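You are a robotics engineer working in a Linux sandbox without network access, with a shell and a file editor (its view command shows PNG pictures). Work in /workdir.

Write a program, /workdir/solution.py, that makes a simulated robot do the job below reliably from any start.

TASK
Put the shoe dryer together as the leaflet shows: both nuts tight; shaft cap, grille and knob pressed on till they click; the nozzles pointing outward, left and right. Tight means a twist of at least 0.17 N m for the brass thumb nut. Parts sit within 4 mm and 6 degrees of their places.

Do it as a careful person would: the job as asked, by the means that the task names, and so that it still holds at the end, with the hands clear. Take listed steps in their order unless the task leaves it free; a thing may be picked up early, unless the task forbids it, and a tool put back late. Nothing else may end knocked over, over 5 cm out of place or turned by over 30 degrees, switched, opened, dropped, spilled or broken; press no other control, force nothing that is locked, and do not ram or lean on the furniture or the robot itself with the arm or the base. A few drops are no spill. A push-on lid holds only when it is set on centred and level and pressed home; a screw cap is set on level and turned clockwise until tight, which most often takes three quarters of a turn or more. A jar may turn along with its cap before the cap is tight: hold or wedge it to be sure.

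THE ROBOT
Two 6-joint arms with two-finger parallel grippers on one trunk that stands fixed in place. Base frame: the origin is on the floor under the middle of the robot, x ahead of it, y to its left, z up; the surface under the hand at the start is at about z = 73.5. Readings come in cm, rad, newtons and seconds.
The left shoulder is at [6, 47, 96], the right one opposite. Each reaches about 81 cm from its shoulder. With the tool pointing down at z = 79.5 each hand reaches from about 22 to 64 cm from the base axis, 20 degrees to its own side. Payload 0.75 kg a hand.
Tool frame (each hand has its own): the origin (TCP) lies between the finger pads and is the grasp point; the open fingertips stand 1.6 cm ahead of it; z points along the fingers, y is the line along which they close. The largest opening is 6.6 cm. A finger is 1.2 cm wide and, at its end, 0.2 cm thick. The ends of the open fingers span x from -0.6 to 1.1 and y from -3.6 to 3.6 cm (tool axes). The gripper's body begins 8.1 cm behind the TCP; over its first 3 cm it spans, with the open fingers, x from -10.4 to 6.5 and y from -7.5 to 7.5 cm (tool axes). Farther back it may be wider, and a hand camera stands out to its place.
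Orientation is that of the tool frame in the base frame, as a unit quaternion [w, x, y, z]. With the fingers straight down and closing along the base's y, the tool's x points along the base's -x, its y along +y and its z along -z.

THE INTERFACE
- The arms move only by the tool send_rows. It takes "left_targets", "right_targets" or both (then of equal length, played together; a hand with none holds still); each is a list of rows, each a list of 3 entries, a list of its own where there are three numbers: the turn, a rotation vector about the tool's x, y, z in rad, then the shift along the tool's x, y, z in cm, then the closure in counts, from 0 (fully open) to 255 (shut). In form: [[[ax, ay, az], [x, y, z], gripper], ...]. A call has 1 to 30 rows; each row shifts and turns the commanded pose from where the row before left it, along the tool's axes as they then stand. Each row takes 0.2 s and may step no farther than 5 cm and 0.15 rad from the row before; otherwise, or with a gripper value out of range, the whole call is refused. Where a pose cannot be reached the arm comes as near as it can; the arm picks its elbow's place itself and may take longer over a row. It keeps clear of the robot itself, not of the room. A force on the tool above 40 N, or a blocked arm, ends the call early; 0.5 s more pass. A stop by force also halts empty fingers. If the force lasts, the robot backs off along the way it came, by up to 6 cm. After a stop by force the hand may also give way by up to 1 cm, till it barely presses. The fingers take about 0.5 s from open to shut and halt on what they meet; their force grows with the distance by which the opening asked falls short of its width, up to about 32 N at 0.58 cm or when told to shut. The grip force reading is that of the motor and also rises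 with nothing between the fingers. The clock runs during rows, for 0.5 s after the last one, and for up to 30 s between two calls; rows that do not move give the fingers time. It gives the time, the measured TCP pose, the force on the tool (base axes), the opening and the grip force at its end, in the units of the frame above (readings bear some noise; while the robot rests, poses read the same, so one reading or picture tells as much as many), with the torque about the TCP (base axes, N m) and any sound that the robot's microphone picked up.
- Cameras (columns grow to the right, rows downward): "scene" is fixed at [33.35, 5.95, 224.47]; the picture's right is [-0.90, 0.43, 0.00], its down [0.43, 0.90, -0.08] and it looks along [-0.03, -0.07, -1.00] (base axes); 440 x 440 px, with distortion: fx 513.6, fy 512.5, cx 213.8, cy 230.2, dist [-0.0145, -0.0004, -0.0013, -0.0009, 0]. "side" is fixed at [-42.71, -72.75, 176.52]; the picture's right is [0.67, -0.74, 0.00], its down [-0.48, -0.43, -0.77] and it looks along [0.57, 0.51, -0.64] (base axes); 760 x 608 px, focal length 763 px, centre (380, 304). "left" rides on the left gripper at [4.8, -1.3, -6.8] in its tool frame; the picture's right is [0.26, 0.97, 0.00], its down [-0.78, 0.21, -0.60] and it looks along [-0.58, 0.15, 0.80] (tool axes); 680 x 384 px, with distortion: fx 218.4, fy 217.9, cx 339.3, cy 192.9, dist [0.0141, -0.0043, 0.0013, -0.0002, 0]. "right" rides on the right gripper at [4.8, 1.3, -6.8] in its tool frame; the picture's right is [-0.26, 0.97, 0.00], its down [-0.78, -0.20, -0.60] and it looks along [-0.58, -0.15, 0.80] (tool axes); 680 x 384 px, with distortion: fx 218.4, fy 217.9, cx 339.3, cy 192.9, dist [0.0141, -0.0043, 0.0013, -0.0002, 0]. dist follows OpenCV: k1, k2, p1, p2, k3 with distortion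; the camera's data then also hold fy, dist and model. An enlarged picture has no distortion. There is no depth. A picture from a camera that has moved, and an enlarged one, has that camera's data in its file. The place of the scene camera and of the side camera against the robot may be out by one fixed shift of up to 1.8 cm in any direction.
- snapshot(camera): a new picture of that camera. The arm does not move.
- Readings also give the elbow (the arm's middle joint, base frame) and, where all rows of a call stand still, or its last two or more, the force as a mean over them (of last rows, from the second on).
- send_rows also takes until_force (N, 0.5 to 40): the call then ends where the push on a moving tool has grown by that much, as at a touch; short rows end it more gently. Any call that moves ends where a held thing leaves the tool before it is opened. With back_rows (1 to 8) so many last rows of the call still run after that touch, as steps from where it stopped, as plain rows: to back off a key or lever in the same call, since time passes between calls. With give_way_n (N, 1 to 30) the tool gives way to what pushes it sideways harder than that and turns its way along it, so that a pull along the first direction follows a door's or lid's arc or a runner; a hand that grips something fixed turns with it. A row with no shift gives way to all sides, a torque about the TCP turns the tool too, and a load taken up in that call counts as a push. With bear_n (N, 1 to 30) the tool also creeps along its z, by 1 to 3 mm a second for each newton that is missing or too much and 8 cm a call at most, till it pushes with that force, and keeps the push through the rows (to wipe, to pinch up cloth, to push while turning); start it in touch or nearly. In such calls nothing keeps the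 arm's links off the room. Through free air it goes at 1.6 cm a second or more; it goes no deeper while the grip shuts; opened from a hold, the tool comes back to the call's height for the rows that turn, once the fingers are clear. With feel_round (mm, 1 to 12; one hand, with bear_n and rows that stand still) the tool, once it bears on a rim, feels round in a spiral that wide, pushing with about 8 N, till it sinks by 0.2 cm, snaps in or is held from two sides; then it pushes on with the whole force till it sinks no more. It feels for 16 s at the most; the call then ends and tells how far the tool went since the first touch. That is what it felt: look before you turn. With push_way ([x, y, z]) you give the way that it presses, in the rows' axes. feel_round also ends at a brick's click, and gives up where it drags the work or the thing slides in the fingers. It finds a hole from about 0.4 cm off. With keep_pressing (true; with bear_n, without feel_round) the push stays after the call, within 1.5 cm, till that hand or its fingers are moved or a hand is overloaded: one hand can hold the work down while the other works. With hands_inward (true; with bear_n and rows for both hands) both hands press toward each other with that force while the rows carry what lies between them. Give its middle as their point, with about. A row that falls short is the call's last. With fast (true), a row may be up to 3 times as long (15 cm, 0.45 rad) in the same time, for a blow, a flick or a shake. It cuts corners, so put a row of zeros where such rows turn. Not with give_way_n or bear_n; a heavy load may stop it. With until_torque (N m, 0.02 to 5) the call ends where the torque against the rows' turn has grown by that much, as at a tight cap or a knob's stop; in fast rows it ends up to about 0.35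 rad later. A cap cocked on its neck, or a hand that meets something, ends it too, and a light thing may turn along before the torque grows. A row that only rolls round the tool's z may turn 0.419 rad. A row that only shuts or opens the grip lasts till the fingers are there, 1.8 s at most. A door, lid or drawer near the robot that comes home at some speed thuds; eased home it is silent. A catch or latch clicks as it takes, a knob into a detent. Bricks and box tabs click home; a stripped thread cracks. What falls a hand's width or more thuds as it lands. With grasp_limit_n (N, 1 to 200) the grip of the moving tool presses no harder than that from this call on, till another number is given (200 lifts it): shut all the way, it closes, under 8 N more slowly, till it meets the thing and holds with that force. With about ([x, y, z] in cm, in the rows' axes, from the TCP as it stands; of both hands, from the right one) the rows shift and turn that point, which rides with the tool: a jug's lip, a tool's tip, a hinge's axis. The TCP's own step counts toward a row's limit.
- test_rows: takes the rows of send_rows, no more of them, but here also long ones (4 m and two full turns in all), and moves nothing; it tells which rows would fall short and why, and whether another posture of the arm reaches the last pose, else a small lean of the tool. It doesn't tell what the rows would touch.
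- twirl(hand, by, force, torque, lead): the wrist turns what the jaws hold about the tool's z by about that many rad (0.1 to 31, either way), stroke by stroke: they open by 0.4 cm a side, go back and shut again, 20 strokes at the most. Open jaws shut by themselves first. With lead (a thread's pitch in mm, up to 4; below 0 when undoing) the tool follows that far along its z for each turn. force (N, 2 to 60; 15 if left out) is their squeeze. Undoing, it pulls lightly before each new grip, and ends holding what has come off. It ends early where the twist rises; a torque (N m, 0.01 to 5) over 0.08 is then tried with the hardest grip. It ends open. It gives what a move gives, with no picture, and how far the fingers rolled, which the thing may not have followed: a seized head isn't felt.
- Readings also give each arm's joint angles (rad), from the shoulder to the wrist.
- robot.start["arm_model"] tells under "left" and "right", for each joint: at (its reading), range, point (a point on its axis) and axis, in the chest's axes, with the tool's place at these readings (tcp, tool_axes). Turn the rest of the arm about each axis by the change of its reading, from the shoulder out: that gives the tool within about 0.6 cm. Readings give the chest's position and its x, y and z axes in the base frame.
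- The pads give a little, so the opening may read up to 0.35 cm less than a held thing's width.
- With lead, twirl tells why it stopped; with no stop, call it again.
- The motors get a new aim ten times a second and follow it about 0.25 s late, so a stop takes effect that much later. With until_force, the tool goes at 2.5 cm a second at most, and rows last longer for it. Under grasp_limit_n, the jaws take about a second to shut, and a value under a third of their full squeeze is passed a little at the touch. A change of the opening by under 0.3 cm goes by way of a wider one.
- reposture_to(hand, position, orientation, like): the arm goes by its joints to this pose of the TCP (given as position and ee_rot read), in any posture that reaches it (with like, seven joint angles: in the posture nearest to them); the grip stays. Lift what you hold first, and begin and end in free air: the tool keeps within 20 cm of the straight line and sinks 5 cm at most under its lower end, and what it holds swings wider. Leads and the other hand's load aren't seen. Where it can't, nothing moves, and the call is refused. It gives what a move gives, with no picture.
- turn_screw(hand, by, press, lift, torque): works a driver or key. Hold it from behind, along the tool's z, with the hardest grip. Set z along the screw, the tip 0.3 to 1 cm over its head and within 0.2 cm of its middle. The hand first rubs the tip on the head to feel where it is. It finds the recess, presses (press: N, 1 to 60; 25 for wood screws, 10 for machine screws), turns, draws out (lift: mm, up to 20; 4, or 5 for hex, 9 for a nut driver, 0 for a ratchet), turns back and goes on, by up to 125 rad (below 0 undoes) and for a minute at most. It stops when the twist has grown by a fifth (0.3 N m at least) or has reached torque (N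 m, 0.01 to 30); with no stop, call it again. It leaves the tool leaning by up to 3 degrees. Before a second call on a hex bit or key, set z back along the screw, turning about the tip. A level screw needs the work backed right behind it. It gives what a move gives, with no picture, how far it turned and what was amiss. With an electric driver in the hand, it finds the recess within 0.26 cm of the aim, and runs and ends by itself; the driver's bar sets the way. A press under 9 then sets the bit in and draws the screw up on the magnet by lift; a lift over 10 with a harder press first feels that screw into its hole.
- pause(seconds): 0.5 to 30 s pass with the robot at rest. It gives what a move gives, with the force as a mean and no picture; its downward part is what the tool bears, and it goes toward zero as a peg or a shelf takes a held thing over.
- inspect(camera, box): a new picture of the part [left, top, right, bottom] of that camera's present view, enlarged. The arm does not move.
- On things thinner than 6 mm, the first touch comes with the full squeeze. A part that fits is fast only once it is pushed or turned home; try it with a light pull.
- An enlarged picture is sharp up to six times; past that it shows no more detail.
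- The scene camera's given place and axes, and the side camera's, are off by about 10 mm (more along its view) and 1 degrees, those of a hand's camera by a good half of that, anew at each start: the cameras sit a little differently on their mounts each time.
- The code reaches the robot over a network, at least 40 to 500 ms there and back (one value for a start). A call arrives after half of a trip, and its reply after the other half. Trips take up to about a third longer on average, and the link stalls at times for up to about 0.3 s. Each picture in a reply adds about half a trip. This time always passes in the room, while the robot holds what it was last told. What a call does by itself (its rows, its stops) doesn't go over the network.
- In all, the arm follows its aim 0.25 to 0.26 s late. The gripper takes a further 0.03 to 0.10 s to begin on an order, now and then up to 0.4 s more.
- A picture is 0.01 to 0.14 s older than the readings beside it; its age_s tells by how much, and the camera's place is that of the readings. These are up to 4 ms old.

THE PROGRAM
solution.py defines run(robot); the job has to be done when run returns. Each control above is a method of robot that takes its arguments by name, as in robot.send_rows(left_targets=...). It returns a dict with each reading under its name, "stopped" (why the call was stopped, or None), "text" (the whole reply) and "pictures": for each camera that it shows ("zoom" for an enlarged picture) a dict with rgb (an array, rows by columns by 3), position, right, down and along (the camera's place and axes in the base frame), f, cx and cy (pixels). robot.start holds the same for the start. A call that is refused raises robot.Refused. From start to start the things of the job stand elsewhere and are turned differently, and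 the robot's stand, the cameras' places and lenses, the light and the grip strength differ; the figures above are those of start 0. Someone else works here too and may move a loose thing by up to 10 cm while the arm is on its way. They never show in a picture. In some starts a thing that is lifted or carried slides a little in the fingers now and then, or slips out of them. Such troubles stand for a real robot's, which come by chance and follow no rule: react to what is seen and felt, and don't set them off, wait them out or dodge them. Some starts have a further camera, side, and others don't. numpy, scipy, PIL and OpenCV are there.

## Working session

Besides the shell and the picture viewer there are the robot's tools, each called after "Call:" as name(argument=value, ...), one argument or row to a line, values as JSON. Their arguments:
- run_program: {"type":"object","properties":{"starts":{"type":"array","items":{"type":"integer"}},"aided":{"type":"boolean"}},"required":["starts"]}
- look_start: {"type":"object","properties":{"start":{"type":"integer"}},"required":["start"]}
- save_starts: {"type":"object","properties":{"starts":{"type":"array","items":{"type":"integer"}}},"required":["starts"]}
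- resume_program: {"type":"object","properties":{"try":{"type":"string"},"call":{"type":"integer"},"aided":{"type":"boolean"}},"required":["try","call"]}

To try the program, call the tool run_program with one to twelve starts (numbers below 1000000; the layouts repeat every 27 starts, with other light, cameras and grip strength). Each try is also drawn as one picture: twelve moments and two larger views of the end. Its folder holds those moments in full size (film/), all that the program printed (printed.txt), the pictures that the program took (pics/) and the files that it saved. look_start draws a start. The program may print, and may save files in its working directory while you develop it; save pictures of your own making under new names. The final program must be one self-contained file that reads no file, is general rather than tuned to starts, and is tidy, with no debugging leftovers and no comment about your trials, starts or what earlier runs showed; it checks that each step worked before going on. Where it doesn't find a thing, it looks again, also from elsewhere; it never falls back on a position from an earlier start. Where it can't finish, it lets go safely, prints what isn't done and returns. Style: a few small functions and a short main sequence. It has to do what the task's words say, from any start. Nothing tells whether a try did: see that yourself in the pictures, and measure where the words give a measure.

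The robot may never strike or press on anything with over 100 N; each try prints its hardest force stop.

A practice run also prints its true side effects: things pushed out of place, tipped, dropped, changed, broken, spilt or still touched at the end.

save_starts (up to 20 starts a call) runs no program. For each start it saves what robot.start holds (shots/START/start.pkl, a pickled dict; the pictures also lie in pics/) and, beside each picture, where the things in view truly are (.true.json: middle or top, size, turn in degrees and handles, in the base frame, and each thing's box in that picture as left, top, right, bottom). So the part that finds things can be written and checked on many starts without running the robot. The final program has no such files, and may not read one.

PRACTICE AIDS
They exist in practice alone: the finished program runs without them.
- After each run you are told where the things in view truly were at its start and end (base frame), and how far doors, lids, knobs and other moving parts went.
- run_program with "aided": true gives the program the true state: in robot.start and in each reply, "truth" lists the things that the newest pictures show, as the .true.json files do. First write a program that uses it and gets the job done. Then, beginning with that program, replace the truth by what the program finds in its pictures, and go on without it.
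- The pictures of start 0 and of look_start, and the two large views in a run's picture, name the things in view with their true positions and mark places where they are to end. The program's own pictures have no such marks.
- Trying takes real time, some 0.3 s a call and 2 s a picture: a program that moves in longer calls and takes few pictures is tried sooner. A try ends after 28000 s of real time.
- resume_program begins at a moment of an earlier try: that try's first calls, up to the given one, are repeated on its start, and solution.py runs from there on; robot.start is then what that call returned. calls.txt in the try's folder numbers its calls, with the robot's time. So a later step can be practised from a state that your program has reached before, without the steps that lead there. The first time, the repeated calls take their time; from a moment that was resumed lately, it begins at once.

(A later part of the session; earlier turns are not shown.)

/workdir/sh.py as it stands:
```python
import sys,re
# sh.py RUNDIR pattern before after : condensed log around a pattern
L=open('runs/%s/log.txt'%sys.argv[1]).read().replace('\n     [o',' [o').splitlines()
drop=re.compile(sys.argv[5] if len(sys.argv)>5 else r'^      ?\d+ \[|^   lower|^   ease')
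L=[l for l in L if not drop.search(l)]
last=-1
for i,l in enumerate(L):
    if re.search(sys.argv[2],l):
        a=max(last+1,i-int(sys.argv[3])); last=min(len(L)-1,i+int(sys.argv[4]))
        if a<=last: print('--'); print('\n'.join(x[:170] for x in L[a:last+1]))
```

View /workdir/v/a.png

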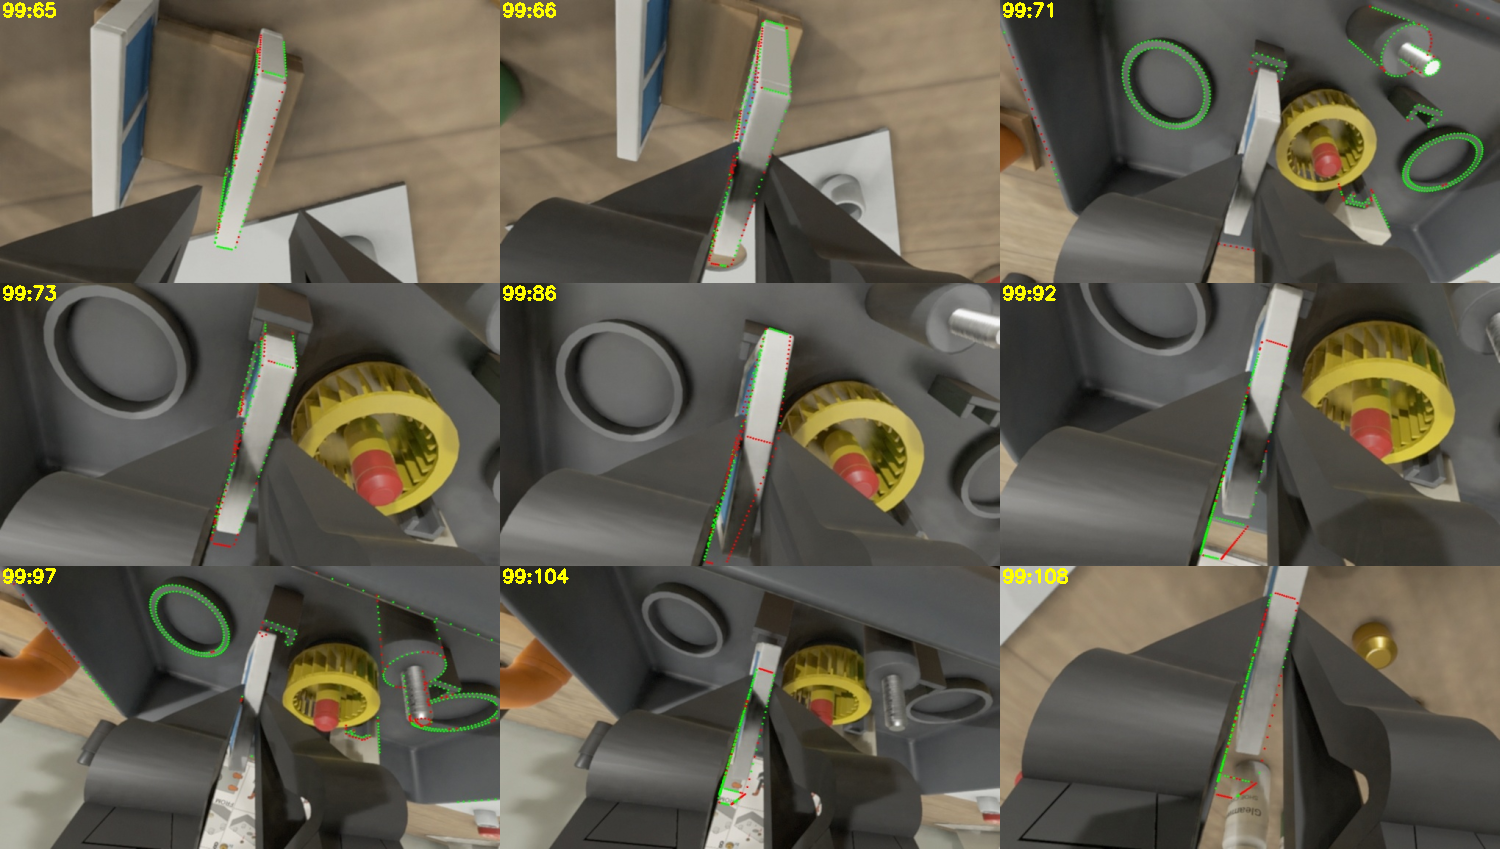

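```bash
cd /workdir && cat > q3.py <<'E'
import re,glob,sys,numpy as np
np.set_printoptions(precision=2,suppress=True,linewidth=200)
kind=sys.argv[1]; R=[]
V=lambda s:np.array(s.split(),float)
for f in sorted(sum([glob.glob('runs/%s_start*/log.txt'%a) for a in sys.argv[2:]],[])):
    for b in re.split(r'(?m)^(?=MOVE)',open(f).read().replace('\n     [o',' [o')):
        if b.startswith('MOVE '+kind) and ' True ' in b.splitlines()[0] and '   in ' in b:
            att=len(re.findall(r'(?m)^      0 \[',b.split('== done')[0])); a,rest=b.split('   in ',1)
            tr=sum(V(x) for x in re.findall(r'track \D+ [^\[]*\[(.*?)\]',a)); H=[V(x) for x in re.findall(r'hold [^\[]*\[(.*?)\]',a)]
            fin=re.findall(r'FINAL.*\[(.*?)\]',rest)
            if not fin: continue
            R.append([float(rest.split()[0]),tr[2],*H[0][[0,2,4]],*sum(H[1:])[[0,2,4]],V(fin[0])[2],att])
            if att>1 or abs(R[-1][0])>.35: print(f[5:-8],np.array(R[-1]))
R=np.array(R); print(len(R),'in trackz h0x h0z h0pitch hx hz hpitch final att'); print(R.mean(0)); print(R.std(0)); print(np.corrcoef(R.T)[0])
X=np.c_[R[:,[1,3,6]],np.ones(len(R))]; w=np.linalg.lstsq(X,R[:,0],rcond=None)[0]; print(w,(R[:,0]-X@w).std(), 'prior only',(R[:,0]-R[:,1]+R[:,3]+R[:,6]).std(),(R[:,0]-R[:,1]+R[:,3]+R[:,6]).mean())
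E
python q3.py filter 029 030 032 033
```

```text
029_start46 [ 0.54  0.01 -0.13  0.02 -0.3   0.3  -0.35 -0.76  0.63  1.  ]
029_start47 [ 0.36  0.03  0.03  0.05 -0.16  0.13 -0.26  0.64  0.41  1.  ]
030_start38 [ 0.37 -0.14  0.21  0.2   1.08  0.1   0.22  1.48  0.13  1.  ]
030_start43 [ 0.37  0.27 -0.07 -0.02 -0.35 -0.14 -0.16 -1.82  0.12  1.  ]
030_start49 [ 0.37  0.07  0.12  0.05 -0.2   0.01 -0.12  0.1   0.28  2.  ]
030_start55 [ 0.58  0.06  0.    0.34 -0.93 -0.27  0.22 -2.44  0.47  7.  ]
032_start86 [ 2.16  0.29  0.03  0.15 -0.6  -0.64 -0.02 -8.97 -0.09  6.  ]
032_start99 [ 0.43  0.19 -0.14  0.   -1.13  0.01 -0.31 -0.59  0.1   1.  ]
033_start106 [ 0.86  0.02  0.11 -0.17 -0.41  0.09 -0.02  0.8   0.26  2.  ]
86 in trackz h0x h0z h0pitch hx hz hpitch final att
[ 0.23  0.08 -0.01  0.02 -0.31  0.02 -0.    0.17  0.19  1.15]
[0.25 0.21 0.08 0.11 0.6  0.13 0.18 1.35 0.21 0.84]
[ 1.    0.15  0.07  0.14 -0.1  -0.44 -0.01 -0.64  0.12  0.69]
[ 0.14  0.2  -0.03  0.21] 0.2459532211963711 prior only 0.3300931576066915 0.1632558139534884
```

```bash
cd /workdir && python - <<'E'
s=open('q3.py').read().replace("R=np.array(R); print(len","R=np.array(R); R=R[R[:,0]<.8]; print(len"); open('q3.py','w').write(s)
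E
for k in filter fan pot lid nut "long tube" "short tube" nozzle; do echo "== $k"; python q3.py "$k" 032 033; done; python sh.py 033_start106 "MOVE filter" 0 45 "^   ease|found|AUDIT" | cut -c1-130 | grep -B32 -A6 "in 0.86"
```

```text
== filter
032_start86 [ 2.16  0.29  0.03  0.15 -0.6  -0.64 -0.02 -8.97 -0.09  6.  ]
032_start99 [ 0.43  0.19 -0.14  0.   -1.13  0.01 -0.31 -0.59  0.1   1.  ]
033_start106 [ 0.86  0.02  0.11 -0.17 -0.41  0.09 -0.02  0.8   0.26  2.  ]
49 in trackz h0x h0z h0pitch hx hz hpitch final att
[ 0.13  0.06 -0.02  0.02 -0.33  0.04 -0.05  0.37  0.1   1.  ]
[0.08 0.21 0.08 0.12 0.55 0.06 0.11 0.63 0.18 0.  ]
[ 1.    0.24 -0.35  0.17 -0.27  0.22 -0.54  0.08  0.22   nan]
[ 0.11 -0.04 -0.41  0.1 ] 0.06363466513195486 prior only 0.1716305903926141 0.032040816326530615
== fan
23 in trackz h0x h0z h0pitch hx hz hpitch final att
[-0.01  0.02  0.04 -0.03  0.17 -0.    0.   -0.05 -0.06  1.  ]
[0.05 0.13 0.05 0.06 0.2  0.01 0.01 0.17 0.06 0.  ]
[ 1.   -0.2  -0.34 -0.32  0.08 -0.08  0.26 -0.05  0.54   nan]
[-0.04 -0.31  1.59 -0.02] 0.04268841151200131 prior only 0.15012282306092142 -0.05391304347826087
== pot
032_start81 [ 0.41 -0.15 -0.04 -0.07  1.55  0.09 -0.06 -0.89  0.16  2.  ]
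45 in trackz h0x h0z h0pitch hx hz hpitch final att
[ 0.07  0.03 -0.01 -0.03  0.03  0.05 -0.03  0.79 -0.03  1.02]
[0.09 0.12 0.06 0.11 0.72 0.05 0.07 1.01 0.08 0.15]
[ 1.   -0.14  0.01 -0.08  0.5   0.43 -0.39 -0.06  0.67  0.58]
[ 0.   -0.08 -0.53  0.05] 0.08223214307550732 prior only 0.14782806162048237 -0.028444444444444446
== lid
032_start84 [ 1.52 -0.08 -0.01 -0.   -1.    0.05 -0.8   1.99  0.03  2.  ]
21 in trackz h0x h0z h0pitch hx hz hpitch final att
[-0.01  0.02  0.03 -0.02 -0.03 -0.03  0.05 -0.11 -0.05  1.  ]
[0.05 0.17 0.08 0.11 0.37 0.11 0.17 0.59 0.06 0.  ]
[ 1.    0.62 -0.6  -0.3  -0.12 -0.2   0.23 -0.35  0.49   nan]
[ 0.16 -0.07  0.04 -0.02] 0.03575501014075938 prior only 0.2501546007233098 0.0019047619047619045
== nut
032_start156 [ 0.08  0.23  0.08 -0.03  1.41  0.08  0.01  5.94  0.06  2.  ]
43 in trackz h0x h0z h0pitch hx hz hpitch final att
[ 0.08  0.13  0.05  0.01  0.46  0.02 -0.    1.22  0.11  1.02]
[0.07 0.17 0.07 0.11 1.01 0.07 0.08 1.94 0.08 0.15]
[ 1.   -0.16 -0.16 -0.41  0.13  0.44 -0.58  0.07  0.36 -0.01]
[ 0.07 -0.22 -0.47  0.08] 0.05133742175599281 prior only 0.14619419284880977 -0.03395348837209303
== long tube
42 in trackz h0x h0z h0pitch hx hz hpitch final att
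[-0.01 -0.04  0.04 -0.06  0.14  0.   -0.04  0.02 -0.09  1.  ]
[0.07 0.16 0.21 0.11 0.83 0.19 0.15 1.22 0.1  0.  ]
[1.   0.07 0.   0.   0.16 0.07 0.07 0.07 0.51  nan]
[ 0.04  0.02  0.04 -0.01] 0.06944294121946748 prior only 0.2730562101061813 -0.07214285714285713
== short tube
43 in trackz h0x h0z h0pitch hx hz hpitch final att
[-0.    0.06  0.01 -0.04  0.13  0.02  0.01  0.02 -0.08  1.  ]
[0.08 0.15 0.07 0.08 0.47 0.07 0.08 1.37 0.11 0.  ]
[ 1.   -0.12 -0.14  0.14 -0.03 -0.04 -0.26 -0.04  0.71   nan]
[-0.05  0.12 -0.24  0.01] 0.07311355253731222 prior only 0.19182029177717286 -0.0916279069767442
== nozzle
032_start156 [-0.11  0.09  0.01 -0.18 -0.06 -0.12 -0.06 -3.38 -0.25  3.  ]
032_start81 [ 0.08  0.77  0.13 -0.38 -5.17 -0.18  0.   -3.78  0.02  3.  ]
032_start87 [-0.   -0.06  0.07 -0.09 -0.84 -0.01 -0.02 -0.27 -0.23  2.  ]
032_start91 [ -0.16  -0.67   0.09  -0.31   0.4   -1.28  -0.68 -18.66  -0.29   7.  ]
032_start93 [ 1.87 -0.12 -0.02 -0.1   1.08  0.03  0.32  5.11 -0.23  5.  ]
033_start83 [ 1.   -0.37  0.06 -0.15 -0.37  0.01  0.04 -0.94 -0.28  3.  ]
033_start91 [-0.32 -0.48  0.1  -0.12  0.04  0.05  0.03  0.41 -0.45  2.  ]
033_start94 [-0.05 -0.17 -0.14 -0.28 -0.46  0.14  0.12  0.97 -0.17  3.  ]
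86 in trackz h0x h0z h0pitch hx hz hpitch final att
[-0.06 -0.1   0.03 -0.16  0.01  0.    0.   -0.27 -0.23  1.16]
[0.1  0.23 0.12 0.12 1.48 0.16 0.11 2.38 0.12 0.74]
[ 1.    0.23  0.05 -0.33 -0.05  0.14 -0.13  0.23  0.5  -0.1 ]
[ 0.14 -0.3  -0.14 -0.09] 0.08652232729204427 prior only 0.2255764804067782 -0.1132558139534884
  hold 0.56 218 0.69 [ 0.11 -0.07 -0.17  0.74 -0.41 -0.  ] [o056] c266
  travel left [41.7  -3.85 84.98] risk 0.8 24
  housing 0.6 374 [-0.01  0.04 -0.06] [-0.24 -0.77 -0.06] [o057] c268
  hold 0.5 233 0.69 [ 0.01  0.01  0.05 -0.07  1.31 -0.08] [o058] c269
  seat 0.6 375 [-0.03  0.03  0.03] load off [ 0.57 -0.15  6.09  0.21 -0.02  0.04] [o059] c269
  hold 0.51 236 0.69 [ 0.06  0.02 -0.03 -0.44 -0.58 -0.34] [o060] c271
  seat 0.6 282 [-0.03  0.04  0.01] load off [-0.11  0.04  3.07  0.56 -0.28  0.37] [o061] c271
      0 [-0.11  0.04] 0.27 [ 4.1 -9.4 -2. ] [-0.56  0.28 -0.37] [0. 0.]
      1 [-0.14  0.05] 0.23 [ 1.6 -2.5 -0.6] [-0.44  0.28 -0.35] [0. 0.]
      2 [-0.04 -0.12] 0.44 [-1.1  2.1 -0.8] [-0.09  0.52 -0.39] [0. 0.]
      3 [-0.03 -0.13] 0.47 [ 0.6 -2.4 -1.3] [-0.09  0.52 -0.39] [0. 0.]
      4 [-0.08 -0.08] 0.23 [ 3.1 -7.1 -0.5] [-0.13  0.52 -0.17] [0. 0.]
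      5 [-0.08 -0.07] 0.14 [ 3.7 -7.4 -1.1] [-0.26  0.4  -0.08] [0. 0.]
      6 [-0.   -0.05] 0.15 [ 3.  -8.2 -0.2] [-0.13  0.41 -0.17] [0. 0.]
      7 [-0.03  0.02] -0.11 [ 5.1 -8.2 -1.6] [-0.15  0.41 -0.07] [0. 0.]
      8 [-0.03  0.02] -0.1 [ 1.6 -2.8 -1.2] [-0.13  0.41 -0.18] [0. 0.]
      9 [-0.02  0.02] -0.07 [ 1.  -3.1 -0.8] [-0.13  0.41 -0.18] [0. 0.]
      10 [-0.    0.01] -0.06 [ 0.7 -3.3 -0.3] [-0.13  0.41 -0.18] [0. 0.]
      11 [-0.01 -0.02] -0.03 [-3.6  1.7 -2. ] [-0.02  0.41 -0.16] [0. 0.]
      12 [ 0.01 -0.15] -0.03 [ 1.1 -6.   3.9] [ 0.21  0.53 -0.11] [0. 0.]
      13 [-0.   -0.15] -0.04 [ 0.9 -5.9  2.6] [ 0.21  0.53 -0.11] [0. 0.]
      14 [-0.02 -0.07] -0.19 [ 2.2 -6.1 -0.1] [0.29 0.65 0.01] [0. 0.]
      15 [-0.05  0.01] -0.56 [ 3.2 -8.2  0. ] [ 0.32  0.54 -0.11] [0. 0.]
  hold 0.56 220 0.69 [ 0.02  0.02 -0.02 -0.34  0.2  -0.29] [o062] c287
   lower [-0.   -0.    2.25] [ 3.2 -8.2  0. ]
   lower [ 0.03 -0.05  2.25] [-0.3 -4.1 -0.1]
   lower [ 0.06 -0.17  2.23] [-2.2  0.   3.1]
   press 6 1.8 [ 1.8 -4.4 -0.7] [ 0.09  1.06 -0.54 -0.11  0.23  0.3 ]
   press 8 1.58 [-1.9  3.8 -0.5] [-0.04  1.7  -0.65  0.03  0.11  0.07]
   press 10 1.36 [ 4.2 -4.5  3.4] [ 0.04  2.33  0.62 -0.42  0.75  0.27]
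   press 12 0.84 [ 6.2 -8.3  5.3] [ 0.12  2.41  0.75 -0.53  0.3   0.36]
  hold 0.56 213 0.69 [-0.   -0.03 -0.02  0.3  -0.13 -0.05] [o063] c294
   in 0.86 [0.   0.01 1.  ]
  housing 0.62 392 [-0.19  0.24 -0.03] [0.19 0.71 0.52] [o064] c296
  hold 0.51 234 0.69 [-0.1   0.    0.11  0.3  -0.75  0.55] [o065] c297
  seat 0.61 391 [-0.05  0.04 -0.03] load off [-0.15  0.17  5.61 -0.38 -0.32 -0.07] [o066] c297
  hold 0.54 236 0.69 [-0.    0.02  0.02 -0.13 -0.01 -0.16] [o067] c299
  seat 0.61 318 [-0.07  0.04  0.  ] load off [ 0.35 -0.52  4.29 -1.27 -0.69 -0.1 ] [o068] c299
      0 [ 0.35 -0.52] 1.49 [-4.1  7.4  0.1] [1.27 0.69 0.1 ] [0. 0.]
numpy/lib/_function_base_impl.py:3065: RuntimeWarning: invalid value encountered in divide
  c /= stddev[:, None]
numpy/lib/_function_base_impl.py:3066: RuntimeWarning: invalid value encountered in divide
  c /= stddev[None, :]
numpy/lib/_function_base_impl.py:3065: RuntimeWarning: invalid value encountered in divide
  c /= stddev[:, None]
numpy/lib/_function_base_impl.py:3066: RuntimeWarning: invalid value encountered in divide
  c /= stddev[None, :]
numpy/lib/_function_base_impl.py:3065: RuntimeWarning: invalid value encountered in divide
  c /= stddev[:, None]
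numpy/lib/_function_base_impl.py:3066: RuntimeWarning: invalid value encountered in divide
  c /= stddev[None, :]
numpy/lib/_function_base_impl.py:3065: RuntimeWarning: invalid value encountered in divide
  c /= stddev[:, None]
numpy/lib/_function_base_impl.py:3066: RuntimeWarning: invalid value encountered in divide
  c /= stddev[None, :]
numpy/lib/_function_base_impl.py:3065: RuntimeWarning: invalid value encountered in divide
  c /= stddev[:, None]
numpy/lib/_function_base_impl.py:3066: RuntimeWarning: invalid value encountered in divide
  c /= stddev[None, :]
```

```bash
cd /workdir; ls; wc -l src/*.py; cat src/j_hands.py
```

```text
build.py
cal_models.py
calib.py
dev.py
e33.py
ed.py
ex.py
exp
grid.py
hfits.pkl
kcal.pkl
kin.py
lg
lint.py
mm.py
mo.py
mont.py
mounts.pkl
nz.py
nz2.py
nz3.py
nz4.py
nz5.py
par_h.pkl
par_p.pkl
pics
pl.py
q1.py
q2.py
q3.py
rect.py
runs
sh.py
shots
sl.py
sl2.py
solution.py
src
src_020
src_022
src_029
src_030
src_032
src_033
st.py
start0
t1.py
t10.py
t11.py
t12.py
t13.py
t14.py
t15.py
t16.py
t16a.log
t16b.log
t17.py
t18.py
t18a.log
t18b.log
t19.py
t2.log
t2.py
t20.py
t21.py
t22.py
t23.py
t24.py
t25.py
t3.py
t30.py
t31.py
t32.py
t33.py
t34.py
t35.py
t36.py
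t4.py
t40.py
t41.py
t42.py
t43.py
t44.py
t45.py
t46.py
t47.py
t5.py
t50.py
t51.py
t6.py
t7.py
t8.py
t9.py
truth.py
v
   244 src/a_geom.py
   143 src/b_models.py
   212 src/c_track.py
   160 src/d_chain.py
   196 src/e_arm.py
   208 src/f_find.py
   186 src/g_plan.py
   290 src/h_bench.py
   277 src/i_cell.py
   444 src/j_hands.py
   162 src/k_job.py
  2522 total


# ---------------------------------------------------------------- picking up and putting on

TIGHT_TWIST = 0.2
TOUCHES = {"nozzle": 1, "filter": 3, "grille": 3}
ATTEMPTS = {"nozzle": 10, "lid": 3}
THREAD_ANGLE = 39.0


def unspun(kind, T, like):
    """A round thing's pose T, turned about its axis to be nearest to another."""
    return pose(T[:3, 3], between(like[:3, 2], T[:3, 2]) @ like[:3, :3]) if kind in ROUND else T


def hover_over(thing, tool):
    """The tool drawn back till its fingertips are clear of the thing."""
    return backed(tool, 3.6 - carry(inv(tool) @ thing.T, thing.shape.corners)[:, 2].min())


def belief(view, thing, fit):
    """How well a fit is borne out; a nozzle must also show its colour."""
    points = carry(fit.T, thing.shape.body)
    red, _, blue = view.sample(view.rgb, view.pixels(points)[None])[0].T + 5.0
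    orange = (red > 2.1 * blue)[view.free(points)]
    share = orange.mean() if thing.kind == "nozzle" and len(orange) > 5 else 1
    return fit.score * (fit.count >= 40) * min(1, share / 0.75)


def other_ways(bench, thing, T):
    """Poses that a thing seen poorly at T may have instead: a nozzle turned, a tube cocked on its spigot."""
    if thing.kind == "nozzle" and T[2, 2] > 0.9:
        return [T @ flat(0, 0, 0, a * DEG) for a in range(20, 360, 20)]
    leans = [about_z(a * DEG)[0] * lean * DEG for lean in (10, 20) for a in range(0, 360, 45)]
    cocked = [nudged(thing.T, np.r_[0, 0, 0, lean], carry(thing.T, SPIGOT * UP)) for lean in leans]
    return cocked if "tube" in thing.kind and bench.on_housing(thing) else []


def track(cell, arm, thing, reach, tilt=None, guesses=()):
    """Measure a resting thing's pose from close by; tell whether it was seen."""
    view = cell.screened(arm.look(thing.middle(), thing.shape.radius + reach), thing)
    tilt = tilt or (8 if thing.kind == "nozzle" else 0.7)
    unsure, nearer = doubt((2, 2, 0.3), (tilt, tilt, 15)), unit(view.eye - thing.middle())
    fits = [locate(thing.shape, [view], T, unsure, 0.4) for T in guesses]
    for depth in 0, 0.7, -0.7:
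        fits.append(locate(thing.shape, [view], shifted(thing.T, depth * nearer), unsure, reach))
        if fits[-1].score > 0.55:
            break
    fit = max(fits, key=lambda fit: belief(view, thing, fit) + 0.04 * (fit in fits[:len(guesses)]))
    if belief(view, thing, fit) < 0.6:
        others = [locate(thing.shape, [view], T, unsure, 0.8, 1) for T in other_ways(cell.bench, thing, fit.T)]
        fit = max([fit] + others, key=lambda f: belief(view, thing, f) + 0.08 * (f is fit))
    print("  track", thing.kind, round(belief(view, thing, fit), 2), fit.count, round(fit.score, 2), offset(fit.T, thing.T)[:3], offset(fit.T, thing.T)[3:] / DEG)  #dbg
    show(view, (thing.shape, fit.T))  #dbg
    if belief(view, thing, fit) < 0.37:
        return False
    thing.T = unspun(thing.kind, fit.T, thing.T)
    return True


def check_hold(cell, arm, view=None, reach=0.6):
    """Measure how the load sits in the fingers; tell by what angle it has turned in them."""
    thing, before, axes = arm.load, arm.load.T, arm.tool()[:3, :3]
    view = cell.screened(copy.copy(view or arm.look(thing.middle(), thing.shape.radius + 0.6)), thing)
    fit = locate(thing.shape, [view], before, doubt((0.4, 0.15, 0.3), (2, 3, 3), axes), reach)
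    slips, swings = (0, -6, 6, -12, 12, -20, 20, -30, 30), range(40, 330, 12) if thing.kind in TOP_HEAVY else ()
    for least, angles in (max(0.5, 0.85 * arm.match), slips), (0.41, swings):
        if fit.score < least:
            turned = [nudged(before, np.r_[0, 0, 0, a * DEG * axes[:, 1]], carry(arm.tool(), UP)) for a in angles]
            slid = [locate(thing.shape, [view], T, doubt((1, 0.2, 1), 5, axes), 1.5, 1) for T in turned]
            fit = max([fit] + slid, key=lambda f: f.score * min(1, f.count / (0.8 * fit.count + 1)) + 0.08 * (f is fit)
                      - 0.5 * (thing.shape.radius < 2) * norm(offset(f.T, before)[3:]))
    print("  hold", round(fit.score, 2), fit.count, arm.width, offset(inv(arm.tool()) @ fit.T, arm.held) * np.r_[1, 1, 1, [1 / DEG] * 3])  #dbg
    show(view, (thing.shape, fit.T))  #dbg
    if fit.score > 0.3:
        thing.T = unspun(thing.kind, fit.T, before)
        arm.held, arm.match = inv(arm.tool()) @ thing.T, fit.score
    angle = norm(offset(thing.T, before)[3:])
    if angle > 22 * DEG:
        raise Trouble(f"the {thing.kind} has swung round in the fingers")
    return angle


def roomy_opening(cell, thing, tool, slacks):
    """The widest of these openings for which there is room round a thing."""
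    terrain, tool = cell.bench.terrain(thing), raised(tool, 0.4)
    widths = [opening(thing.kind, slack) for slack in slacks]
    return max((w for w in widths if terrain.clearance(carry(tool, hand_points(w))) >= 0.4), default=opening(thing.kind))


def gripping(cell, thing, grip):
    """The tool's pose for a grip; on a nozzle, with the fingertips well clear of what it rests on."""
    tool, low = thing.T @ grip, max(TABLE - 0.2, carry(thing.T, thing.shape.corners)[:, 2].min())
    floor = low + (0.9 if cell.bench.on_housing(thing) else 0.5) if thing.kind == "nozzle" else 0
    return raised(tool, max(0, floor - carry(tool, hand_points(opening(thing.kind))[:12])[:, 2].min()))


def reach_for(cell, arm, thing, tool):
    """Bring the open fingers round a thing, watching it on the way; tell whether the grip still suits it."""
    grip, tilt = inv(thing.T) @ tool, 5 if cell.bench.aloft(thing) and not thing.slot else None
    arm.closure = closure_for(roomy_opening(cell, thing, tool, (1.1, 1.45, 1.8)))
    cell.travel(arm, raised(hover_over(thing, tool), 1))
    for look, reach in enumerate((2.0, 1.0, 0.6, 0.6)):
        before = thing.middle()
        if not track(cell, arm, thing, reach, tilt):
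            cell.bench.ghosts.append(thing)
            raise Trouble(f"the {thing.kind} is not where it was", thing)
        if norm(offset(thing.T @ grip, tool)[3:]) > 25 * DEG:
            return False
        tool = gripping(cell, thing, grip)
        arm.glide(hover_over(thing, tool))
        if look and norm(thing.middle() - before) < 0.3:
            break
    arm.glide(backed(tool, 1.4), 1.0, until_force=12)
    if arm.ease(tool, 8) > (1.0 if thing.kind in TOP_HEAVY + ("pot",) else 0.6):
        arm.glide(hover_over(thing, arm.tool()), 1.0)
        raise Trouble(f"the fingers do not get round the {thing.kind}")
    print("  at pick", offset(arm.tool(), tool)[:3])  #dbg
    return True


def pick(cell, arm, thing):
    arm.load, arm.held, arm.match = thing, inv(arm.tool()) @ thing.T, 0.7
    arm.grip(0)
    arm.follow(cell.rising(arm, arm.tool(), 4))
    arm.snapped = False
    check_hold(cell, arm)


def tool_for(cell, arm, goal):
    """The tool's pose that brings the load to the goal, in the handiest of its like turns."""
    kind = arm.load.kind
    turns = range(0, 360, 6) if kind in ROUND else [0, 180] if kind == "filter" else [0]
    tools = np.array([goal @ flat(0, 0, 0, a * DEG) @ inv(arm.held) for a in turns])
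    for terrain, lift in ((cell.bench.terrain(arm.load), 0), (cell.bench.terrain(arm.load), 0.8), (None, 0.8)):
        cost = efforts(arm.chain, raised(tools, lift), terrain, opening(kind))
        if cost.min() < np.inf:
            return tools[cost.argmin()]
    return tools[norm(arm.chain.wrist(tools), axis=1).argmin()]


def goal_for(cell, slot, like):
    """The slot's pose, in the one of its equal turns that is nearest to another pose."""
    goals = [cell.bench.housing.T @ slot.place @ flat(0, 0, 0, a) for a in (0, math.pi * (slot.kind == "filter"))]
    return unspun(slot.kind, min(goals, key=lambda T: norm(T - like)), like)


def tube_under(cell, slot):
    """The tube that a nozzle's slot lies on."""
    return next(cell.bench.fitted(tube) for tube in SLOTS["tube"] if norm((tube.place - slot.place)[:2, 3]) < 1)


def sight_seat(cell, arm, slot):
    """The slot's pose and the load's, measured in one enlarged view."""
    goal = goal_for(cell, slot, arm.load.T)
    rim = raised(goal, slot.rim - slot.place[2, 3])[:3, 3]
    view = arm.look((rim + arm.load.middle()) / 2, arm.load.shape.radius + 1.5 + norm(rim - arm.load.middle()) / 2)
    check_hold(cell, arm, view, 0.3)
    if slot.kind == "nozzle":
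        base = tube_under(cell, slot)
        shape, view, unsure, reach = base.shape, cell.screened(view, base), doubt((0.4, 0.4, 0.15), 0.7), 0.8
    else:
        base, (shape, view), unsure, reach = cell.bench.housing, cell.landmark(view), doubt((0.15, 0.15, 0.05), 0.2), 0.3
    fit = locate(shape, [view], base.T, unsure, reach)
    seen = unspun(base.kind, fit.T, base.T) @ inv(base.T) @ goal if fit.score > 0.3 else goal
    print("  seat", round(fit.score, 2), fit.count, offset(seen, goal)[:3], "load off", offset(arm.load.T, seen) * np.r_[1, 1, 1, [1 / DEG] * 3])  #dbg
    show(view, (shape, fit.T))  #dbg
    if fit.count > 150 and fit.score < 0.2 and slot.kind not in ("nozzle", "lid"):
        raise Trouble(f"the seat of the {slot.kind} is not where it was")
    if fit.count > 100 and fit.score < 0.35 and slot.kind == "nozzle":
        raise Trouble(f"the {base.kind} is not on its spigot", base)
    return seen


def poise(cell, arm, slot, height):
    """Bring the load this high over its slot; tell the slot's pose as it is seen from there."""
    goal = sight_seat(cell, arm, slot)
    for _ in range(3):
        arm.glide(raised(goal, height) @ inv(arm.held), 0.7)
        goal = sight_seat(cell, arm, slot)
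        if norm((goal - arm.load.T)[:2, 3]) < 0.7:
            break
    return goal


class Hunch:
    """Where to try next for a seat, beside the place at which it was seen along a line of sight."""

    def __init__(self, sight, kind):
        steps = np.linspace(-0.8, 0.8, 41)
        self.spots, self.aim = np.stack(np.meshgrid(steps, steps), -1).reshape(-1, 2), np.zeros(2)
        error, self.capture = (0.3, 0.3) if kind == "nozzle" else (0.09, 0.16)
        spread = error ** 2 * np.eye(2) + 0.25 ** 2 * np.outer(sight[:2], sight[:2])
        self.odds = (1 + (self.spots @ inv(spread) * self.spots).sum(1) / 4) ** -3

    def rule_out(self, spot):
        far = norm(self.spots - spot, axis=1) / self.capture
        self.odds *= 1 - 0.6 * np.exp(-far ** 2)
        self.aim = self.spots[np.argmax(self.odds * np.exp(-far / 3))]


def creep(arm, goal, lift, calm, hunch):
    """Lower the load in small steps, steering it over its seat and feeling round; tell whether it went in.
    A nozzle is not slid about, since its tube would rock along."""
    kind, touches, aim = arm.load.kind, 0, hunch.aim
    inside = -0.7 if kind in TOP_HEAVY else -0.4
    for step in range(45):
        miss, push = offset(goal, arm.load.T), arm.force[2] - calm
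        height = -miss[2] - lift
        print("     ", step, -miss[:2], round(height, 2), arm.force, miss[3:] / DEG, aim)  #dbg
        if arm.snapped or height < inside:
            return arm.snapped or norm(miss[:2]) < 0.9
        if touches > TOUCHES.get(kind, 14) or touches and norm(arm.force[:2]) > 15:
            break
        if push > 5 and height < 0.6:
            inside, touches = inside if touches or kind in TOP_HEAVY else height - 0.22, touches + 1
            hunch.rule_out(-miss[:2])
            aim = aim if kind == "nozzle" else hunch.aim
        aside, tilt = miss[:2] + aim, miss[3:] - np.clip(miss[3:], -0.6 * DEG, 0.6 * DEG)
        over = touches or height < -0.1 or norm(aside) < 0.08 + 0.004 * step + 0.5 * max(height - 0.2, 0)
        sink = np.interp(push, (2, 5, 8, 11), (-max(0.14, 0.3 * height), -0.04, 0, 0.1)) if over else 0
        arm.nudge(np.r_[0.7 * aside, sink, 0.4 * tilt], arm.load.T[:3, 3])
    return kind in SNAPPING and height < (0.2 if kind == "grille" else -0.2)


def lower(arm, point, level, calm):
    """Take a point of the tool straight down till it clicks or bears on something at about this level."""
    goal = np.r_[carry(arm.tool(), point)[:2], level]
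    for _ in range(20):
        miss = goal - carry(arm.tool(), point)
        print("   lower", -miss, arm.force)  #dbg
        if arm.snapped or arm.force[2] - calm > 5 or miss[2] > 0.8:
            break
        aside = 0.7 * (miss[:2] - np.clip(miss[:2], -0.12, 0.12))
        arm.nudge(np.r_[aside, np.clip(0.4 * miss[2], -0.6, -0.15), 0, 0, 0], carry(arm.tool(), point))


def press(cell, arm, level, lift, calm):
    """Push the load down till it clicks or sits; tell whether it is in."""
    thing = arm.load
    if thing.kind == "filter" and check_hold(cell, arm) > 3 * DEG:
        return False
    lower(arm, arm.held[:3, 3], level, calm)
    for force in range(6, 18 if thing.kind in SNAPPING else 8 if thing.kind in TOP_HEAVY else 14, 2):
        if arm.snapped or thing.kind not in SNAPPING and thing.T[2, 3] < level + 0.25:
            break
        arm.bear(force * UP, arm.held[:3, 3])
        print("   press", force, round(thing.T[2, 3] - level, 2), arm.force, arm.lag / DEG)  #dbg
    if arm.snapped:
        return True
    check_hold(cell, arm)
    print("   in", round(thing.T[2, 3] - level, 2), thing.T[:3, 2])  #dbg
    return -0.5 < thing.T[2, 3] - level < min(0.6 * lift, 0.45) and angle_between(thing.T[:3, 2], UP) < 5 * DEG


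def let_go(cell, arm):
    """Open as wide as there is room, and draw back. The least pull would undo a click, so that push stays on."""
    thing, arm.load = arm.load, None
    if not arm.snapped:
        arm.relax()
    arm.grip(roomy_opening(cell, thing, arm.tool(), [1.1] if thing.kind == "cap" else (1.1, 1.5, 2.0, 2.6)))
    arm.glide(hover_over(thing, arm.tool()), 1.0)
    thing.fast = arm.snapped and thing.kind in SNAPPING


def put_down(cell, arm, goal):
    thing, tool = arm.load, tool_for(cell, arm, goal)
    goal, arm.snapped = tool @ arm.held, False
    cell.travel(arm, raised(tool, 3))
    check_hold(cell, arm)
    calm = arm.force[2]
    arm.glide(raised(goal, 1) @ inv(arm.held), 1.0, until_force=10)
    lower(arm, arm.held[:3, 3], goal[2, 3], calm)
    if thing.T[2, 3] > goal[2, 3] + 1:
        raise Trouble(f"something keeps the {thing.kind} off the table")
    let_go(cell, arm)
    if not track(cell, arm, thing, 1.5):
        raise Trouble(f"the {thing.kind} did not stay where it was put", thing)


def insert(cell, arm, slot):
    """Bring the load to its slot and put it in."""
    lift, hunch = slot.rim - slot.place[2, 3], None
    for attempt in range(ATTEMPTS.get(slot.kind, 7)):
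        above = raised(tool_for(cell, arm, cell.bench.housing.T @ slot.place), lift + 3)
        if not attempt or norm((above - arm.tool())[:3, 3]) > 1.5:
            cell.travel(arm, above)
        if slot.kind != "lid" and not cell.keep_sight(arm):
            continue
        goal, calm = poise(cell, arm, slot, lift + 0.8), arm.force[2]
        hunch = hunch or Hunch(unit((goal - arm.camera())[:3, 3]), slot.kind)
        cell.calibration.doubt_housing(0.1, 0.2 * DEG)
        if creep(arm, goal, lift, calm, hunch) and press(cell, arm, goal[2, 3], lift, calm):
            return
        arm.glide(raised(arm.tool(), goal[2, 3] + lift + 3 - arm.load.T[2, 3]), 0.7)
    raise Trouble(f"the {slot.kind} does not go in", tube_under(cell, slot) if slot.kind == "nozzle" else None)


def confirm(cell, arm, thing, slot):
    """Look at a thing that should be in its slot, and note it as fitted if it is; tell whether it was seen."""
    if slot.kind != "lid":
        cell.sight_housing(arm, 3)
    goal = goal_for(cell, slot, thing.T)
    guesses = [goal @ flat(0, 0, 0, a * DEG) for a in ((0, -10, 10, -22, 22) if slot.kind == "nozzle" else [0])]
    if not thing.fast and not track(cell, arm, thing, 1.0, 2.5, guesses):
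        return False
    goal = goal_for(cell, slot, thing.T)
    miss = offset(thing.T, goal, thing.shape.middle)
    print("  FINAL", thing.kind, thing.fast, miss * np.r_[1, 1, 1, [1 / DEG] * 3])  #dbg
    sits = norm(miss[:2]) < 0.8 and miss[2] < 0.5 and abs(miss[3:]).max() < 4.5 * DEG
    if thing.fast or sits:
        thing.slot, thing.T = slot, goal
    elif norm(miss[:2]) < 0.8:
        thing.T[2, 3] = max(thing.T[2, 3], goal[2, 3])
    return True


def mount(cell, arm, slot):
    """Fit the load into its slot, let go and see that it sits."""
    thing = arm.load
    insert(cell, arm, slot)
    let_go(cell, arm)
    if not confirm(cell, arm, thing, slot):
        raise Trouble(f"the {thing.kind} is not to be seen in its place", thing)
    if not thing.slot:
        raise Trouble(f"the {thing.kind} does not sit right")


def push_home(cell, thing):
    """Press a seated part with the shut fingertips till it clicks."""
    top, before = thing.shape.corners[:, 2].max(), thing.T
    arm, tool = cell.approach(gazes(carry(thing.T, top * UP), [0]) @ pose(-TIPS), 0, thing)
    if not cell.keep_sight(arm):
        return
    arm.glide(raised(thing.T @ inv(before) @ tool, 1), 0.7)
    arm.glide(raised(thing.T @ inv(before) @ tool, 0.7))
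    arm.snapped = False
    lower(arm, TIPS, thing.T[2, 3] + top, arm.force[2])
    for force in range(6, 32, 2):
        if not arm.snapped:
            arm.bear(force * UP, TIPS)
            print("   push", force, carry(arm.tool(), TIPS) - carry(thing.T, top * UP), arm.force)  #dbg
    arm.relax()
    arm.glide(raised(arm.tool(), 3), 1.0)
    thing.fast = arm.snapped
    if not thing.fast:
        thing.slot = None
        raise Trouble(f"the {thing.kind} does not click")


def nut_pose(cell, nut):
    """Where a nut should be on its stud after the turns that it has had."""
    return raised(goal_for(cell, nut.slot, nut.T), -THREAD * min(1, nut.turned / THREAD_ANGLE))


def wrench(arm, place, idle):
    """Twist on in small steps with the hardest grip, stopping if the fingers slip; tell the twist that the nut stood."""
    arm.grip(0)
    aim, width, peak, firm = arm.q, arm.width, 0.0, arm.q[5]
    for _ in range(14):
        print("    wrench", round(arm.q[5], 3), "twist", round(arm.twist, 2), "idle", round(idle, 2), arm.force, arm.width)  #dbg
        twist = arm.twist - max(idle, 0.02)
        peak, firm = max(peak, twist), firm if peak > 0.15 else arm.q[5]
        if peak > 0.26 or twist < peak - 0.08 or arm.q[5] > firm + 0.2 or abs(arm.width - width) > 0.08:
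            break
        last, aim = aim, arm.pivoted(aim + np.eye(6)[5] * (0.1 if twist < 0.13 else 0.05), PADS, place)
        arm.lead(aim - last)
    return peak


def stroke(arm, nut, angle):
    """Grip the nut, turn it by up to this angle and open; tell whether it proved tight."""
    place, first = nut.T[:3, 3], arm.q[5]
    arm.sweep(first + 0.1, PADS, place)
    idle, stopped = arm.twist, None
    arm.grip(2.0)
    if arm.width > 2.2:
        if nut.turned < 7:
            arm.nudge(np.array([0, 0, -0.12, 0, 0, 0]), place)
        stopped = arm.sweep(first + angle, PADS, place, until_torque=0.12)
    print("   stroke", round(nut.turned, 1), "twist", round(arm.twist, 2), "idle", round(idle, 2), arm.force, arm.width, str(stopped)[:70])  #dbg
    tight = "torque" in (stopped or "") and wrench(arm, place, idle) > TIGHT_TWIST
    nut.turned += arm.q[5] - first - 0.1
    arm.grip(3.8)
    return tight


def tighten(cell, nut):
    """Run a nut down in strokes till it proves tight twice in a row."""
    top, nut.T, proofs = goal_for(cell, nut.slot, nut.T), nut_pose(cell, nut), 0
    cost, side, tool, angle = cell.bench.strokes(top, cell.bench.terrain(nut))
    if cost == np.inf:
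        raise Trouble("no hand gets over the nut")
    print("TIGHTEN", side, round(cost, 1), angle, tool[:3, 2])  #dbg
    arm = cell.use(side)
    reach_for(cell, arm, nut, tool)
    first = arm.q[5]
    for _ in range(math.ceil(46 / angle) + 8):
        proofs = proofs + 1 if stroke(arm, nut, angle) else 0
        arm.sweep(first, PADS, nut.T[:3, 3])
        if proofs == 2 or not track(cell, arm, nut, 0.5):
            break
        centred = shifted(tool, (nut.T - top)[:3, 3] * (1, 1, 0))
        print("   nut", offset(nut.T, nut_pose(cell, nut))[:3], "tool", offset(arm.tool(), centred, PADS) * np.r_[1, 1, 1, [1 / DEG] * 3])  #dbg
        for _ in range(3):
            if norm(offset(arm.tool(), centred, PADS) * (1, 1, 1, 7, 7, 7)) > 0.4:
                arm.glide(centred, 0.5)
    arm.glide(hover_over(nut, arm.tool()), 1.0)
    cell.calibration.doubt_housing(0.3, 1 * DEG)
    cell.sight_housing(arm, 3)
    seat = raised(goal_for(cell, nut.slot, nut.T), -THREAD)
    if not track(cell, arm, nut, 1.0, 0.7, [seat]):
        raise Trouble("the nut is not on its stud", nut)
    print("  TIGHT", proofs, round(nut.turned, 1), offset(nut.T, seat)[:3])  #dbg
    nut.fast = proofs == 2 and (nut.T[2, 3] < seat[2, 3] + 0.4 or nut.turned > 0.85 * THREAD_ANGLE)
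    nut.T = seat
    if not nut.fast:
        raise Trouble("the nut is not tight yet")


def tug(cell, site):
    """Slide the housing to the site by one of its walls."""
    housing = cell.bench.housing
    site = pose(site[:3, 3], housing.T[:3, :3])
    move = cell.bench.tugs(site, cell.bench.terrain())
    if move.cost == np.inf:
        raise Trouble("no hand gets at the housing's wall")
    arm, grip = cell.use(move.side), inv(housing.T) @ move.pick
    arm.closure = closure_for(2.2)
    cell.travel(arm, backed(move.pick, 5))
    if not cell.keep_sight(arm):
        raise Trouble("the housing is not where it was")
    arm.glide(backed(housing.T @ grip, 3))
    if arm.ease(housing.T @ grip, 8) < 0.7:
        arm.grip(0)
        grip = inv(housing.T) @ arm.tool()
        arm.glide(site @ grip, 1.0)
        print("  tugged", offset(arm.tool(), site @ grip) * np.r_[1, 1, 1, [1 / DEG] * 3], arm.force, arm.reply["stopped"])  #dbg
        arm.relax()
        cell.calibration.doubt_housing(1.5, 6 * DEG, arm.tool() @ inv(grip))
        cell.shift_housing(cell.calibration.housing())
        arm.grip(2.2)
    arm.glide(backed(arm.tool(), 5))
    cell.study_housing(move.side)
```

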